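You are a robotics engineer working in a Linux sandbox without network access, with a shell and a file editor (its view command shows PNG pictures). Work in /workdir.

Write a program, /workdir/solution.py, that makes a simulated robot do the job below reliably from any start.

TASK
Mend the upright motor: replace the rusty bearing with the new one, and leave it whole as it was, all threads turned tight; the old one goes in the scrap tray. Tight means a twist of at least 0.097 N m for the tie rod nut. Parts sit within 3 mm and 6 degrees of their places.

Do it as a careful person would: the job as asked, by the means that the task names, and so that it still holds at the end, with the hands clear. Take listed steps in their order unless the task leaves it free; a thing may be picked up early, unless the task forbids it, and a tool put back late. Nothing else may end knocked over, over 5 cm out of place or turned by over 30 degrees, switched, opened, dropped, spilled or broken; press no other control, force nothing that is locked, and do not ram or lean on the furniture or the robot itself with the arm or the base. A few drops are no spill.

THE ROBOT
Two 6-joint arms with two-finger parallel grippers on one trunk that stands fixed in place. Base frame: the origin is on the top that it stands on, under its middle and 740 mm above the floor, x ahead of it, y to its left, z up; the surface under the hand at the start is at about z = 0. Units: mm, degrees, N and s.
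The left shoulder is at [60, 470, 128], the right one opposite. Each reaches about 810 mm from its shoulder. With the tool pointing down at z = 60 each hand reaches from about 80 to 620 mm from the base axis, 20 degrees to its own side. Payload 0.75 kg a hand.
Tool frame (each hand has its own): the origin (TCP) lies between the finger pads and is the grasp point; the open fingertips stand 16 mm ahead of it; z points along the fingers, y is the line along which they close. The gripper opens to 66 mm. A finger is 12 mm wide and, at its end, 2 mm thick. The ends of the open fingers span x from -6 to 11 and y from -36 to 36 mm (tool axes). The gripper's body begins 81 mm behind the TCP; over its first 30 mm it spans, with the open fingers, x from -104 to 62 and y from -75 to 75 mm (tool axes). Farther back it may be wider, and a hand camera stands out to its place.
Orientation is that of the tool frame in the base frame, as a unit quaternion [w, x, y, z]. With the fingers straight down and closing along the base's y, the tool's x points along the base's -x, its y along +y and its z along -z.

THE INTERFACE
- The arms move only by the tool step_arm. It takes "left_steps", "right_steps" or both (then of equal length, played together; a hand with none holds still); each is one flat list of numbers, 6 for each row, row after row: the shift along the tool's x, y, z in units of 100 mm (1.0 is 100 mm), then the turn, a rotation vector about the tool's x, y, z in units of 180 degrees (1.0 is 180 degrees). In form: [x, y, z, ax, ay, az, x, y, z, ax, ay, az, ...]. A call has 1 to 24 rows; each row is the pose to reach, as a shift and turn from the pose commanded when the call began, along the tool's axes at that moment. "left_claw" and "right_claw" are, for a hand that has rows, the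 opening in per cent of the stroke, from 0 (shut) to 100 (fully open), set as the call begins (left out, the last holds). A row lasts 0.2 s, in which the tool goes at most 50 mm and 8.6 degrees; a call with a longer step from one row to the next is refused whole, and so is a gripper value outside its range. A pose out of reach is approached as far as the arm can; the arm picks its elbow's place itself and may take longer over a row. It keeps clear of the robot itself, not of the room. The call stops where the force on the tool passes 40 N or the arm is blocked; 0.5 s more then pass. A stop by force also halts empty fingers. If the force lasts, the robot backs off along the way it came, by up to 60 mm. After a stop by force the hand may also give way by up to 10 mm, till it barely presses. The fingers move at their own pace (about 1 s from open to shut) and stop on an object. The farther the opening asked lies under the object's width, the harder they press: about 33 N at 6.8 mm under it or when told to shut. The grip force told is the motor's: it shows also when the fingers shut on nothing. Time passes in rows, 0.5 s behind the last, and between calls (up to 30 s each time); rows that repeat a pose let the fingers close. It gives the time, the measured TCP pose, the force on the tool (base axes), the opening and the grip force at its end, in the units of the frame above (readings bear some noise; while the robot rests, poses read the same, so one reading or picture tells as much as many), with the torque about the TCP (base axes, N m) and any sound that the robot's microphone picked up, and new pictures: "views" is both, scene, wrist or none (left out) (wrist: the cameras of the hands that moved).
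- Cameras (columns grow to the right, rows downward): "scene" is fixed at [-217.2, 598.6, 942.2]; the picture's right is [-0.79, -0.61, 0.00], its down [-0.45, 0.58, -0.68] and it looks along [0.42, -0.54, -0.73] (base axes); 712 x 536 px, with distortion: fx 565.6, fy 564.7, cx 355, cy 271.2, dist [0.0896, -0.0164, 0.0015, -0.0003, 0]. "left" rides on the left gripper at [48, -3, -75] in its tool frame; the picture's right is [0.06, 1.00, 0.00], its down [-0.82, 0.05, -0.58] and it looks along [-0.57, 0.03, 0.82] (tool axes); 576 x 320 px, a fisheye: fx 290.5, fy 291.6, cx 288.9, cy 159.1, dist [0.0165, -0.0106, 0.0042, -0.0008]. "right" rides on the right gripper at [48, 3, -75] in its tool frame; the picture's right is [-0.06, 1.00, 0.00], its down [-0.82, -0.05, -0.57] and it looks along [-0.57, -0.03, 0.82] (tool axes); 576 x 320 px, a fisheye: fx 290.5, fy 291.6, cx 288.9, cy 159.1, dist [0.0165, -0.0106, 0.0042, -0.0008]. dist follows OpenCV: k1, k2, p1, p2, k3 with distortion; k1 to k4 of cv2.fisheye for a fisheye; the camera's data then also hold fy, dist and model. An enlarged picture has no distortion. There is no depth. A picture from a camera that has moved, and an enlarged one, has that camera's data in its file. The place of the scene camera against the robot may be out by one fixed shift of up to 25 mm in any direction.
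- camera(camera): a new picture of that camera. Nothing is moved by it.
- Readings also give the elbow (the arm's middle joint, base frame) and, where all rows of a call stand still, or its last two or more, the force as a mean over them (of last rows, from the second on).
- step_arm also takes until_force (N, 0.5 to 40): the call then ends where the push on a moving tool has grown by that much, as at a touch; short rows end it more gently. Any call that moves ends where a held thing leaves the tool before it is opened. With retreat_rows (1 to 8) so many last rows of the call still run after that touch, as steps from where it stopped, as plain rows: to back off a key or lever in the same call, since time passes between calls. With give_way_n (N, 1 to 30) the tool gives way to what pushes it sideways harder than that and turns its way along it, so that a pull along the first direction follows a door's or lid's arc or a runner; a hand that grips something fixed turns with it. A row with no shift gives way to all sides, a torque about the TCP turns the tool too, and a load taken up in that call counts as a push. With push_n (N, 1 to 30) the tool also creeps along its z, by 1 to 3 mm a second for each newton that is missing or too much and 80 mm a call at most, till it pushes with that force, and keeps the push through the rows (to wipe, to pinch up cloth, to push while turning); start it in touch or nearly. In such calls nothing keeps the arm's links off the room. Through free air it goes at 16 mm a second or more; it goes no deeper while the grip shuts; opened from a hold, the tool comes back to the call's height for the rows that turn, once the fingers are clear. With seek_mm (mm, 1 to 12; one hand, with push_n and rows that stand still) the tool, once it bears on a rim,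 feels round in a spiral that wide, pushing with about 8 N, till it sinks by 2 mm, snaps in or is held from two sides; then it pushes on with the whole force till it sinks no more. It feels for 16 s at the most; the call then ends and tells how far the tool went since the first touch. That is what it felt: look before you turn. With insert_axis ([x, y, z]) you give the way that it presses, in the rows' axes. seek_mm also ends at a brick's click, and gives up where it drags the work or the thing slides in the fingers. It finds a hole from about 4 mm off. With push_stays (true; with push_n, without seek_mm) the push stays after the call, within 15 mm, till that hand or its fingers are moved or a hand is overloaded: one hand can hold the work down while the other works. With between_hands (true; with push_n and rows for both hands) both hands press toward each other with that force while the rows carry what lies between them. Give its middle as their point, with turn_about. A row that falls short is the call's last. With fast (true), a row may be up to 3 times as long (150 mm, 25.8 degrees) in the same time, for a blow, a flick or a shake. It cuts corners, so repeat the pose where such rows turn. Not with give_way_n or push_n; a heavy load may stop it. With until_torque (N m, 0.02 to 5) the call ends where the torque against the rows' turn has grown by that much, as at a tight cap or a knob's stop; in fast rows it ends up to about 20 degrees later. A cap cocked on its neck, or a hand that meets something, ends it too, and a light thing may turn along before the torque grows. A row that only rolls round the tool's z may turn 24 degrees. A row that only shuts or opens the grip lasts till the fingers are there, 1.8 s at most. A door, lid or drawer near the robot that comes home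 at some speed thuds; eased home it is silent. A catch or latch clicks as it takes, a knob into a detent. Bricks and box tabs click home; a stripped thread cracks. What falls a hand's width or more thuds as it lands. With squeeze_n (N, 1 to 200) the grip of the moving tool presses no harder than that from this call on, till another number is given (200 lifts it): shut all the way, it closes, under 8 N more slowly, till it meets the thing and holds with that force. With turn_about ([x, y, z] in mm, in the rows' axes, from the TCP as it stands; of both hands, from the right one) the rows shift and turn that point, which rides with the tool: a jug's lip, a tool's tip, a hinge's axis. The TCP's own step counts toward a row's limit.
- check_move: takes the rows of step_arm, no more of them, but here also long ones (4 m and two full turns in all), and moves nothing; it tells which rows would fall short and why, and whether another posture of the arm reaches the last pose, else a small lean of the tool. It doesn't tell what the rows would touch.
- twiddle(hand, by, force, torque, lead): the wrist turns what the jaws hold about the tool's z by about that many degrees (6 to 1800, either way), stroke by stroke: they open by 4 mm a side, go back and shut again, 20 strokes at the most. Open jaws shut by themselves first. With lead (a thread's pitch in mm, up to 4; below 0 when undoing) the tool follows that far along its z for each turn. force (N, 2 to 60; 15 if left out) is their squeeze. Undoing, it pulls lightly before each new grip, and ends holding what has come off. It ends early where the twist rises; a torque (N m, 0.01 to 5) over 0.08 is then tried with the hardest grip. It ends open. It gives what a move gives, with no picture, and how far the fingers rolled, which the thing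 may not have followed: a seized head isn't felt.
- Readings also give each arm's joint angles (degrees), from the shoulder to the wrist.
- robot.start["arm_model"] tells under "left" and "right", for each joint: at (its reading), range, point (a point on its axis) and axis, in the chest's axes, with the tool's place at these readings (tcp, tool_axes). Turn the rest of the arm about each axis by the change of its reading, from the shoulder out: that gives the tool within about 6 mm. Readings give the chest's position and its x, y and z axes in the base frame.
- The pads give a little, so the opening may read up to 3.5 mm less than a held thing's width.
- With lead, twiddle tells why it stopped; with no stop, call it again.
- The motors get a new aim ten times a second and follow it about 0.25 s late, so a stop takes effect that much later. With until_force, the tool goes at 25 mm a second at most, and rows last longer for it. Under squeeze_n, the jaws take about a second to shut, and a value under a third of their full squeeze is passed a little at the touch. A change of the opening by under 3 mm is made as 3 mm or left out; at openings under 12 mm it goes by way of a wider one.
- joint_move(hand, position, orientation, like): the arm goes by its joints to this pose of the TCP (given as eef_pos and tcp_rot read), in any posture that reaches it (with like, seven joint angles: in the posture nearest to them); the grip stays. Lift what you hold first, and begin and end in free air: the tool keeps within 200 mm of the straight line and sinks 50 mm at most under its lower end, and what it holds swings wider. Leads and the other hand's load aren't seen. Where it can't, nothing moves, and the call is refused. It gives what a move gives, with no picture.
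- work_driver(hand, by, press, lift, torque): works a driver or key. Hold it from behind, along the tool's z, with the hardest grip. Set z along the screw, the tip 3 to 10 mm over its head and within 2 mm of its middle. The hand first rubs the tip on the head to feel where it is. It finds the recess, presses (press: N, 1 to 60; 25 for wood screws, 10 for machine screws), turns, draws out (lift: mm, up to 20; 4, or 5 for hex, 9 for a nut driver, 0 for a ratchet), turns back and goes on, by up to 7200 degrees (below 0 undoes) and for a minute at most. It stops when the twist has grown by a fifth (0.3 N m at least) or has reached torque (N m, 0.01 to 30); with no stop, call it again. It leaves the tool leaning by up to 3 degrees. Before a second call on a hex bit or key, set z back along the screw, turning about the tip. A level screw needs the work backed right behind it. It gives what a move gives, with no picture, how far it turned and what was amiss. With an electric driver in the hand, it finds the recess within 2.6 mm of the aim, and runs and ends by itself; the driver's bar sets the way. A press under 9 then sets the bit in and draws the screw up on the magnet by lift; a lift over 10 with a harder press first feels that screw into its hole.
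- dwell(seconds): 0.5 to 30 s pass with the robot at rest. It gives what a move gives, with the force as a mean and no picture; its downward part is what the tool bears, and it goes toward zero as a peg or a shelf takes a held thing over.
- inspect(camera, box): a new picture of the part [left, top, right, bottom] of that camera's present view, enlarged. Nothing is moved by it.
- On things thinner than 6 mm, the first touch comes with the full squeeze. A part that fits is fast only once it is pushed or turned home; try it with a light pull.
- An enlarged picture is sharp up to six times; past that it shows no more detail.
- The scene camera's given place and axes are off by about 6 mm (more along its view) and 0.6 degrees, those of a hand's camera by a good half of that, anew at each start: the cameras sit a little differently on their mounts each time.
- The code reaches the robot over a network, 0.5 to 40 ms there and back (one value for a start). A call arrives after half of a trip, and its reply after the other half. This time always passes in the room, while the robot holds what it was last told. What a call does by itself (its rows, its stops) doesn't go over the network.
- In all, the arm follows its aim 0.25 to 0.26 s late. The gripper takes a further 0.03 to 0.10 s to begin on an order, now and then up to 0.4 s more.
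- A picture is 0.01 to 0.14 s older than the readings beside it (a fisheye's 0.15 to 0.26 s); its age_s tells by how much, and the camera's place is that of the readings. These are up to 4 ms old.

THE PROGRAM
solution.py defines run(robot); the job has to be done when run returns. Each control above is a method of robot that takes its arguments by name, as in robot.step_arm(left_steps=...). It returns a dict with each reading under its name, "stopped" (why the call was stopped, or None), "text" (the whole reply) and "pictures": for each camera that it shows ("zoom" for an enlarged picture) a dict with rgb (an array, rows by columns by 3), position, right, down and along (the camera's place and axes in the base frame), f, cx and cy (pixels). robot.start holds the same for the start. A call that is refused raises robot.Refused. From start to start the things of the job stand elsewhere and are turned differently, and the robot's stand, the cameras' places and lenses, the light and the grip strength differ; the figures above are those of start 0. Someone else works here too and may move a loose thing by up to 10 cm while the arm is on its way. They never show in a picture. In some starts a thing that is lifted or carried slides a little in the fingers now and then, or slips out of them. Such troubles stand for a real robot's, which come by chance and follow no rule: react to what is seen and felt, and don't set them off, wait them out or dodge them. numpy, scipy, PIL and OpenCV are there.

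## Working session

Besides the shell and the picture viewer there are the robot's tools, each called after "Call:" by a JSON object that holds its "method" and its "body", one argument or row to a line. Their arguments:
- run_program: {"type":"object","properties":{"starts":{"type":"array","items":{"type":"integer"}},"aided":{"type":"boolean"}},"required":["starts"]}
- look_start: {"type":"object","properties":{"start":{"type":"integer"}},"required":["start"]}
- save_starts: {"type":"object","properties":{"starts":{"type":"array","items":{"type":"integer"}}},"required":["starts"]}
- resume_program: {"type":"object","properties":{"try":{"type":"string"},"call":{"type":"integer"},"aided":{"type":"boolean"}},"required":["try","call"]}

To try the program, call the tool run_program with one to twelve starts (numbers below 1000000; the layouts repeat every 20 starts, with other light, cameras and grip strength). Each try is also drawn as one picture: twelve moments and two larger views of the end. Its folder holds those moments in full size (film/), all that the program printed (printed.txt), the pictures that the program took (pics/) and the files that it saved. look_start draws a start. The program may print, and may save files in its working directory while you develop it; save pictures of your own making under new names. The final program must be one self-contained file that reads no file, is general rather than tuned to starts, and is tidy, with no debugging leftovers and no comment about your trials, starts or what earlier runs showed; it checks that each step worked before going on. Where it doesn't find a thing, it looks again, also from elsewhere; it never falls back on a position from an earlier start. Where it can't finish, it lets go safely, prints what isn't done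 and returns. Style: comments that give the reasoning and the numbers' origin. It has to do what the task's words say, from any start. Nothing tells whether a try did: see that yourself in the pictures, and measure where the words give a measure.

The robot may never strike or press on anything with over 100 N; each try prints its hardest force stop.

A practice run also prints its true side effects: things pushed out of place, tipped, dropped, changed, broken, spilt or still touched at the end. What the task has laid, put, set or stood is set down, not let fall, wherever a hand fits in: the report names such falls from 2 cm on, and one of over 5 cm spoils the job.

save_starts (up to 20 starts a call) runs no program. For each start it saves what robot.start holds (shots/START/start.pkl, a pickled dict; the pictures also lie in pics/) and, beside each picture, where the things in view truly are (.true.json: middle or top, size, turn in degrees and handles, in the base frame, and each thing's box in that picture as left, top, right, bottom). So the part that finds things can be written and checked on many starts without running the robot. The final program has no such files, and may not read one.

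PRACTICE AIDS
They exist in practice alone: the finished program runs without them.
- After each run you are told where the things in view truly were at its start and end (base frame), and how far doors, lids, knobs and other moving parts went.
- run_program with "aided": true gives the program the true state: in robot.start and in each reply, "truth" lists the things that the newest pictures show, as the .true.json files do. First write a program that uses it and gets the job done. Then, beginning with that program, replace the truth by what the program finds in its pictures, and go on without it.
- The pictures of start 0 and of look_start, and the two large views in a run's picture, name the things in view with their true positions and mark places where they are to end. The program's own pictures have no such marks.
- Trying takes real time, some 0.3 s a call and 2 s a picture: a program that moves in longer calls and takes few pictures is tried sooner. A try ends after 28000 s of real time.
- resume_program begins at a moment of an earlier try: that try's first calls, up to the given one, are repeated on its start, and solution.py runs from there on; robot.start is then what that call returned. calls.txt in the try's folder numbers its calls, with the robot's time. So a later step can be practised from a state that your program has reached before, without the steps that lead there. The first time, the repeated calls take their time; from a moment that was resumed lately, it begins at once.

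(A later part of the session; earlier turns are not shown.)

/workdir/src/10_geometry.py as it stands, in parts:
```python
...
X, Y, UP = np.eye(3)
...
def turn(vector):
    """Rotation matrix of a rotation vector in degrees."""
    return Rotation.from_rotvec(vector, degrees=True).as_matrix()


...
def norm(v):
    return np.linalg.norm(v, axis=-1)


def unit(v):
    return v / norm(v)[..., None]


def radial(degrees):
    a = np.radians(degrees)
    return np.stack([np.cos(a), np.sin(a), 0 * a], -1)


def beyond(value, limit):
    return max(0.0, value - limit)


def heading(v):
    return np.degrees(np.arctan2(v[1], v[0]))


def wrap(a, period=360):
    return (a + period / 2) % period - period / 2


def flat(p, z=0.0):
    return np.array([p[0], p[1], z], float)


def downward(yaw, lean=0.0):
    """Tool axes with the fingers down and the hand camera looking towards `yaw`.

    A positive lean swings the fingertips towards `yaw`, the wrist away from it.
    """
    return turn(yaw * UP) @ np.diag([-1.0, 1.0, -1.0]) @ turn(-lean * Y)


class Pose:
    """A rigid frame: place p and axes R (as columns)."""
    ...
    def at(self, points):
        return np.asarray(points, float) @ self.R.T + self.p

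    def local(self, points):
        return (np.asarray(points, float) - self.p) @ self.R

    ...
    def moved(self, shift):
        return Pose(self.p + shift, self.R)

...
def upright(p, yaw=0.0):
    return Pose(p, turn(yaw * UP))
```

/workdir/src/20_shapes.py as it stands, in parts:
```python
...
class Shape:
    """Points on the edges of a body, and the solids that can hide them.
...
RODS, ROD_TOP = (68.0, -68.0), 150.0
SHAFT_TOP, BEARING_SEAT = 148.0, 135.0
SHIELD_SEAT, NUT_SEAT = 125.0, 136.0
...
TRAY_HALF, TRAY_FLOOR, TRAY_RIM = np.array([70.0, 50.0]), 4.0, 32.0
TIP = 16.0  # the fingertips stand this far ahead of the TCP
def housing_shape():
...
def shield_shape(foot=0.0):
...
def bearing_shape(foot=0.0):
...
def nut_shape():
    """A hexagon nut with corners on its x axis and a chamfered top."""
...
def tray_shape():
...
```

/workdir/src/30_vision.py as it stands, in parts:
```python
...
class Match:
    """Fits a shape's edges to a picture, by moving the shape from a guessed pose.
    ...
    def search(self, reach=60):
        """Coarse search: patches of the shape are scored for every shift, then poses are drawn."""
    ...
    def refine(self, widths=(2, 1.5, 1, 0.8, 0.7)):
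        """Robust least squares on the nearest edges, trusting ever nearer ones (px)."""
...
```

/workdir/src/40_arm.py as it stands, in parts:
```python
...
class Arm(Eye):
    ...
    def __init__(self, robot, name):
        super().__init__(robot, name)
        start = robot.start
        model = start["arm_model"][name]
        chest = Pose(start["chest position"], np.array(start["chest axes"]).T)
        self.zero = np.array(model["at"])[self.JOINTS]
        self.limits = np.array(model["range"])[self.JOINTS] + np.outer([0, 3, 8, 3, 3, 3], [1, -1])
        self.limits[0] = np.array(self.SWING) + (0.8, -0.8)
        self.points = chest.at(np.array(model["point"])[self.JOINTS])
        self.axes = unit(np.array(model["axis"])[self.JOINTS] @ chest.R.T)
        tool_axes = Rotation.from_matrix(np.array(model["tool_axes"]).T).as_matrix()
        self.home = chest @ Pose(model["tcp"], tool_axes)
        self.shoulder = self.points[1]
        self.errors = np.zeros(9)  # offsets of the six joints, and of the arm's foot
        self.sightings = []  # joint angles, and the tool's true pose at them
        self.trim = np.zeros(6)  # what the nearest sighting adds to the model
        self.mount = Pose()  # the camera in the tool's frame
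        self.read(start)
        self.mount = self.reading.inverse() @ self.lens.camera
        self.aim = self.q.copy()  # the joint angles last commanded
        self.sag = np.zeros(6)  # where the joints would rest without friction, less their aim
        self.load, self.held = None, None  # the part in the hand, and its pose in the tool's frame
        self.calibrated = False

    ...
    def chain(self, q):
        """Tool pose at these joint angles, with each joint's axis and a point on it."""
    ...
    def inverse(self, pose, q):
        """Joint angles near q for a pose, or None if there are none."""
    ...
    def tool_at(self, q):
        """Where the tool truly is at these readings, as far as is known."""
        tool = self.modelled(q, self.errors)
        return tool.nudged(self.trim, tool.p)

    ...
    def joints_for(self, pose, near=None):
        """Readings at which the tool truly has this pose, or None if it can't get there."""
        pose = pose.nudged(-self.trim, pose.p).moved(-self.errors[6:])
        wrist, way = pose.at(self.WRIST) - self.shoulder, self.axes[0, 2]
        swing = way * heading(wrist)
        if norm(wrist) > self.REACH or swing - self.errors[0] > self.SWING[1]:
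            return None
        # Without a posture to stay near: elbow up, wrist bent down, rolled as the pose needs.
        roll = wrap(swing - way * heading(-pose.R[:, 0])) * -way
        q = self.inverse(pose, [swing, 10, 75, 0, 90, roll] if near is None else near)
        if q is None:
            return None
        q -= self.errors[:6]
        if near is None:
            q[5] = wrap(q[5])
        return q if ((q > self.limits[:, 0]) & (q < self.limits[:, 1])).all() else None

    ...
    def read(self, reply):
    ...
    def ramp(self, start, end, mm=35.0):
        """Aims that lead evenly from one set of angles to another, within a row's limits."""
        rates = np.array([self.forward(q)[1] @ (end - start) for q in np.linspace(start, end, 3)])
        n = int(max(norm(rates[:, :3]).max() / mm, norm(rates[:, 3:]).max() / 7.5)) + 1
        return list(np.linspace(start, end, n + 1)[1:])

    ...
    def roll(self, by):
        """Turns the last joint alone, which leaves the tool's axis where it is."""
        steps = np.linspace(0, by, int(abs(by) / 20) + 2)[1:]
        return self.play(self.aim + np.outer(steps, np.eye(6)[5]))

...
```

```bash
cd /workdir; python3 - <<'E'
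p='src/40_arm.py'; s=open(p).read()
s=s.replace("""        self.shoulder = self.points[1]
""","""        self.shoulder = self.points[1]
        self.sense = -self.axes[0, 2]  # +1 where the last joint counts anticlockwise from above
""")
s=s.replace("""        wrist, way = pose.at(self.WRIST) - self.shoulder, self.axes[0, 2]
        swing = way * heading(wrist)
""","""        wrist = pose.at(self.WRIST) - self.shoulder
        swing = -self.sense * heading(wrist)
""")
s=s.replace("roll = wrap(swing - way * heading(-pose.R[:, 0])) * -way","roll = wrap(swing + self.sense * heading(-pose.R[:, 0]))")
s=s.replace('''        """Turns the last joint alone, which leaves the tool's axis where it is."""
        steps = np.linspace(0, by, int(abs(by) / 20) + 2)[1:]
''','''        """Turns the last joint alone (anticlockwise), which leaves the tool's axis where it is."""
        steps = np.linspace(0, by * self.sense, int(abs(by) / 20) + 2)[1:]
''')
open(p,'w').write(s)
E
cat > src/50_bench.py <<'E'


# ---------------------------------------------------------------- the things on the bench

class Solid:
    """Room that something takes: an upright prism, a rectangle grown by a radius."""

    def __init__(self, top, radius=0.0, half=(0, 0), at=(0, 0)):
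        self.top, self.radius, self.half, self.at = top, radius, half, at

    def distance(self, P):
        side = norm((np.abs(P[..., :2] - self.at) - self.half).clip(0)) - self.radius
        end = np.maximum(P[..., 2] - self.top, -P[..., 2])
        return np.hypot(side.clip(0), end.clip(0)) + np.maximum(side, end).clip(None, 0)


class Thing:
    """Something that the cameras have to find. Its pose is None until they have."""

    rings = {}  # height: radii of the circles by which a first search knows it
    period = 360  # it looks the same after a turn by so much; 0 if it is round
    good = 0.36  # a match scores 0.45 to 0.65 on the thing, and under 0.3 elsewhere

    def __init__(self, name):
        self.name, self.pose = name, None

    def likeness(self, view, level, xs, ys):
        return np.mean([view.rings(level + z, radii, xs, ys) for z, radii in self.rings.items()], 0)

    def distance(self, P):
        P = self.pose.local(P)
        return np.min([solid.distance(P) for solid in self.solids], 0)

    def candidates(self, view, low, high, level=0.0):
        """Places within a rectangle where the picture looks like this thing, best first."""
        step = self.radius ** 0.5 / 3.3  # 0.8 mm for a nut, 3 mm for the motor
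        xs, ys = (np.arange(low[i], high[i], step) for i in (0, 1))
        score = self.likeness(view, level, xs, ys).astype(np.float32)
        size = int(self.radius / step) * 2 + 1
        i, j = np.nonzero((score > 0.15) & (score == cv2.dilate(score, np.ones((size, size)))))
        return [np.array([xs[j[k]], ys[i[k]], level]) for k in np.argsort(-score[i, j])]

    def match(self, view, place, spread, yaws=None):
        """The best fit to a close-up, from a rough place and each yaw that it might have."""
        if yaws is None:
            yaws = np.arange(0, min(self.period, 180) or 1, self.yaw_step)
        spread = [*spread, self.yaw_step / 2.5 if self.period else 0]
        middle = place + self.height / 2 * UP
        fits = [Match(view, self.shape, upright(place, yaw), middle, spread).search().refine(WIDE)
                for yaw in yaws]
        return max(fits, key=lambda fit: fit.score)

    def place_at(self, pose):
        """Takes a seen pose; of the turns that look alike, the one nearest to the last counts."""
        last = self.pose.yaw if self.pose else 0.0
        self.pose = upright(pose.p, last + wrap(pose.yaw - last, self.period or 1e-6))


class Motor(Thing):
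    rings = {48: [84], 135: [55], 152: [22.5]}
    radius, height, yaw_step = 120.0, 153.0, 15
    solids = [Solid(15, half=(84, 84)), Solid(55, 84), Solid(122, 63), Solid(129, 56),
              Solid(114, half=(26, 28), at=(-66, 0)), Solid(125, 10, (0, 68)), Solid(SHAFT_TOP, 8),
              *(Solid(ROD_TOP, 4, at=(0, y)) for y in RODS)]
    housing = housing_shape()
    shape = Shape(housing, shield_shape(SHIELD_SEAT))


class Tray(Thing):
    radius, height, period, yaw_step = 86.0, TRAY_RIM, 180, 20
    solids = [Solid(TRAY_FLOOR, half=TRAY_HALF)] + [
        Solid(TRAY_RIM, 3, (TRAY_HALF - 3) * along, (TRAY_HALF - 3) * along[::-1] * side)
        for along in np.eye(2) for side in (-1, 1)]
    shape = tray_shape()

    def likeness(self, view, level, xs, ys):
        """It is the only large red thing."""
        image, shown = view.plan(level + TRAY_RIM / 2, xs, ys)
        red = shown & (image[..., 0] > 1.6 * image[..., 1:].max(2) + 10)
        return cv2.GaussianBlur(red.astype(np.float32), (0, 0), 35 / (xs[1] - xs[0]))


class Part(Thing):
    """A thing that is taken in the hand. `seat` is its place in the motor's frame."""

    tips = 3.0  # the fingertips come down to this far above its foot
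    pad = 3.0  # its axis lies here along the tool's x: 3 is the middle of the fingertips
    sides = (0,)  # the ways round that it can be gripped, where that makes a difference

    def __init__(self, name, seat):
        super().__init__(name)
        self.seat = Pose(seat)

    @property
    def alike(self):
        """Turns about its axis that make no difference to the hand or to the motor."""
        return np.arange(0, 360, self.period or 15)

    def grip(self, lean, side=0):
        """Its pose in the tool's frame, for a tool that leans about the line it closes along."""
        a = np.radians(lean)  # the lower corner of the 10 mm wide fingertip keeps its height
        touch = (self.tips + 4 * np.cos(a) + 5 * abs(np.sin(a))) * UP
        return Pose((self.pad, 0, TIP - 4)) @ Pose(touch, downward(side, lean)).inverse()

    def grips(self):
        """Grips with their costs. Leaning forward gives the camera too flat a view."""
        return [((lean / (18 if lean > 0 else 25)) ** 2, self.grip(lean, side))
                for lean in LEANS for side in self.sides]

    def outline(self):
        """Points round it, in its own frame."""
        e = radial(np.arange(0, 360, 30.0))
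        return np.vstack([flat(s.at, z) + (s.radius + np.abs(e[:, :2]) @ s.half)[:, None] * e
                          for s in self.solids for z in (0, s.top)])


class Nut(Part):
    rings = {11: [4.6, 6.5]}
    radius, height, period, yaw_step = 7.5, 11.0, 60, 20
    solids, shape = [Solid(11, 7.5)], nut_shape()
    width, opening = 13.0, 26.0
    pad = 0.0  # on the wrist's axis, so that a roll turns it in place
    entry = ROD_TOP  # its foot's height where it first meets the motor


class Bearing(Part):
    rings = {11: [8, 10.4, 14.8, 17]}
    radius, height, period, yaw_step = 17.5, 11.0, 0, 1
    solids, shape = [Solid(11, 17.5)], bearing_shape()
    width, opening = 35.0, 52.0
    entry = SHAFT_TOP


class Shield(Part):
    rings = {10: [55], 27: [22.5]}
    radius, height, period, yaw_step = 78.0, 28.0, 180, 15
    solids, shape = [Solid(13, 56), Solid(28, 23.5), Solid(11, 10, (0, 68))], shield_shape()
    width, opening = 47.0, 66.0
    tips = 16.5  # by the hub, above the ribs
    sides, alike = (0, 180), np.zeros(1)  # it goes back the way round that it was
    entry = ROD_TOP


def hand_points(opening):
    """Points on the hand in the tool's frame, and the room that each of them should have."""
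    points = []
    for z in (16, 9, 2, -6, -16, -30, -45):  # the fingers are wedges
        x0, x1, y0, y1 = (np.interp(-z, (-16, 16, 45), edge) for edge in
                          ((-2, -13, -23), (9, 15, 20), (0, 3, 6), (2, 16, 45)))
        points += [(x, side * (opening / 2 + y), z) for x in np.linspace(x0, x1, 3)
                   for y in (y0, y1) for side in (-1, 1)]
    points += [(x, y, z) for x in (-28, 0, 26) for y in range(-75, 76, 15) for z in (-58, -115)]
    points += [(x, y, z) for y in (-25, 0, 25) for x, z in  # a bracket
               ((-48, -82), (-70, -82), (-92, -82), (-114, -104), (-114, -127), (-114, -150))]
    points += [(x, y, z) for x in (44, 62) for y in (-11, 11) for z in (-60, -100)]  # the camera
    points = np.array(points, float)
    return points, np.interp(-points[:, 2], (-TIP, 58), (1.5, 18))


class Bench:
    """All that stands on the bench, and the search for tool poses and ways that keep clear."""

    LOW, HIGH = (-50, -520), (520, 520)  # the part of its top that the arms can reach
    # The robot's own fixed parts: the mast's foot, clamp and leaning pole, and the arms' feet.
    FIXED = [(Pose(), Solid(40, 51)), (Pose(), Solid(80, 38)),
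             (Pose((0, 0, 50), turn(-19 * Y)), Solid(600, 24)),
             *((Pose((60, y, 0)), solid) for y in (-470, 470)
               for solid in (Solid(25, 112), Solid(180, 72)))]

    def __init__(self):
        self.motor, self.tray = Motor("motor"), Tray("scrap tray")
        self.nuts = [Nut(f"{name} nut", (0, y, NUT_SEAT))
                     for name, y in zip(("first", "second"), RODS)]
        self.shield = Shield("end shield", SHIELD_SEAT * UP)
        self.old = Bearing("rusty bearing", BEARING_SEAT * UP)
        self.new = Bearing("new bearing", BEARING_SEAT * UP)
        self.things = [self.motor, self.tray, *self.nuts, self.shield, self.old, self.new]

    def seat(self, part, z=None):
        """A part's pose on the motor: in its seat, or with its foot at z above that."""
        seat = self.motor.pose @ part.seat
        return seat if z is None else Pose(flat(seat.p, z), seat.R)

    def mounted(self, part):
        if part.pose is None:
            return False
        off = part.pose.p - self.seat(part).p
        return norm(off[:2]) < 6 and abs(off[2]) < 30

    def distance(self, P, but=None):
        """From each point to the nearest thing; the bench's top doesn't count."""
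        return np.min([solid.distance(pose.local(P)) for pose, solid in self.FIXED]
                      + [thing.distance(P) for thing in self.things
                         if thing.pose and thing is not but], 0)

    def clearance(self, arm, q, opening, but=None, more=0.0):
        """Least ratio of the room there is to the room wanted, over the hand and the forearm."""
        tool, (points, wanted) = arm.tool_at(q), hand_points(opening)
        if more and arm.load:
            load = arm.held.at(arm.load.outline())
            points, wanted = np.vstack([points, load]), np.r_[wanted, np.zeros(len(load))]
        wrist, elbow = tool.at(arm.WRIST), arm.chain(q)[2][2]
        links = np.vstack([np.linspace(tool.at(-130 * UP), wrist, 3), np.linspace(wrist, elbow, 8)])
        P = np.vstack([tool.at(points), links])
        room = np.minimum(self.distance(P, but), P[:, 2]) - np.r_[0 * wanted, [40] * len(links)]
        return (room / (np.r_[wanted, [20] * len(links)] + more)).min()

    def stance(self, arm, held, poses, opening, but=None):
        """Of these poses for a held frame, the easiest to take: its cost and the tool's pose."""
        best = np.inf, None
        for pose in poses:
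            tool = pose @ held.inverse()
            q = arm.joints_for(tool)
            if q is None:
                continue
            # Away from a stretched elbow, a sharp wrist and the joints' ends; and leaning towards
            # the robot rather than towards the back of the bench, where the leaflet stands.
            cost = ((beyond(45, q[2]) / 15) ** 2 + (beyond(q[4], 100) / 12) ** 2
                    + (beyond(q[0], 73) / 4) ** 2 + (q[5] / 300) ** 2
                    + (beyond(abs(q[5]), 150) / 15) ** 2 + (q[3] / 80) ** 2
                    + (beyond(tool.at(arm.WRIST)[0], 260) / 80) ** 2)
            if cost < best[0]:
                ratio = self.clearance(arm, q, opening, but)
                cost += 6 * beyond(1, ratio) if ratio > 0.35 else np.inf
                best = min(best, (cost, tool), key=lambda option: option[0])
        return best

    def plan(self, arms, grips, stops, opening, but=None):
        """The arm and grip that serve all stops best. Each stop is a list of poses to choose from.

        Returns the arm, the grip and the tool's pose at each stop; None if there is no way.
        """
        best, least = None, np.inf
        for price, held in sorted(grips, key=lambda grip: grip[0]):
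            for k, arm in enumerate(arms):
                cost, tools = price + 0.3 * k, []  # the first arm is preferred
                for poses in stops:
                    if cost < least:
                        extra, tool = self.stance(arm, held, poses, opening, but)
                        cost, tools = cost + extra, tools + [tool]
                if cost < least:
                    best, least = (arm, held, tools), cost
        return best

    def route(self, arm, end, opening):
        """Joint angles that lead up, across and down to `end`, no higher than the way needs."""
        def rise(q, z):
            path, tool = [q], arm.tool_at(q)
            while tool.p[2] < z - 1:
                tool = tool.moved(min(40, z - tool.p[2]) * UP)
                inward = unit(flat(arm.shoulder - tool.p))
                for pull in (0, 15, 40, 80):  # a stretched arm has to draw in as it rises
                    q = arm.joints_for(tool.moved(pull * inward), path[-1])
                    if q is not None and q[2] > min(25, path[-1][2]) - 5:
                        path, tool = path + [q], tool.moved(pull * inward)
                        break
                else:
                    break
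            return path

        best, lowest = (0.3, None), max(arm.tool.p[2], arm.tool_at(end).p[2])
        for z in np.arange(lowest, max(lowest, 330) + 1, 25):
            up, down = rise(arm.q, z), rise(end, z)[::-1]
            across = arm.ramp(up[-1], down[0], 20)[:-1]
            ratio = min([self.clearance(arm, q, opening, more=12) for q in across]
                        + [self.clearance(arm, q, opening) for q in up[1:] + down])
            if ratio > best[0] + 0.05:
                # The corners are given twice: the arm lags, and would cut them.
                best = ratio, up[1:] + up[1:][-1:] + down[:-1][:1] + down
            if ratio >= 1:
                break
        return best[1]
E
```

```text
(no output)
```

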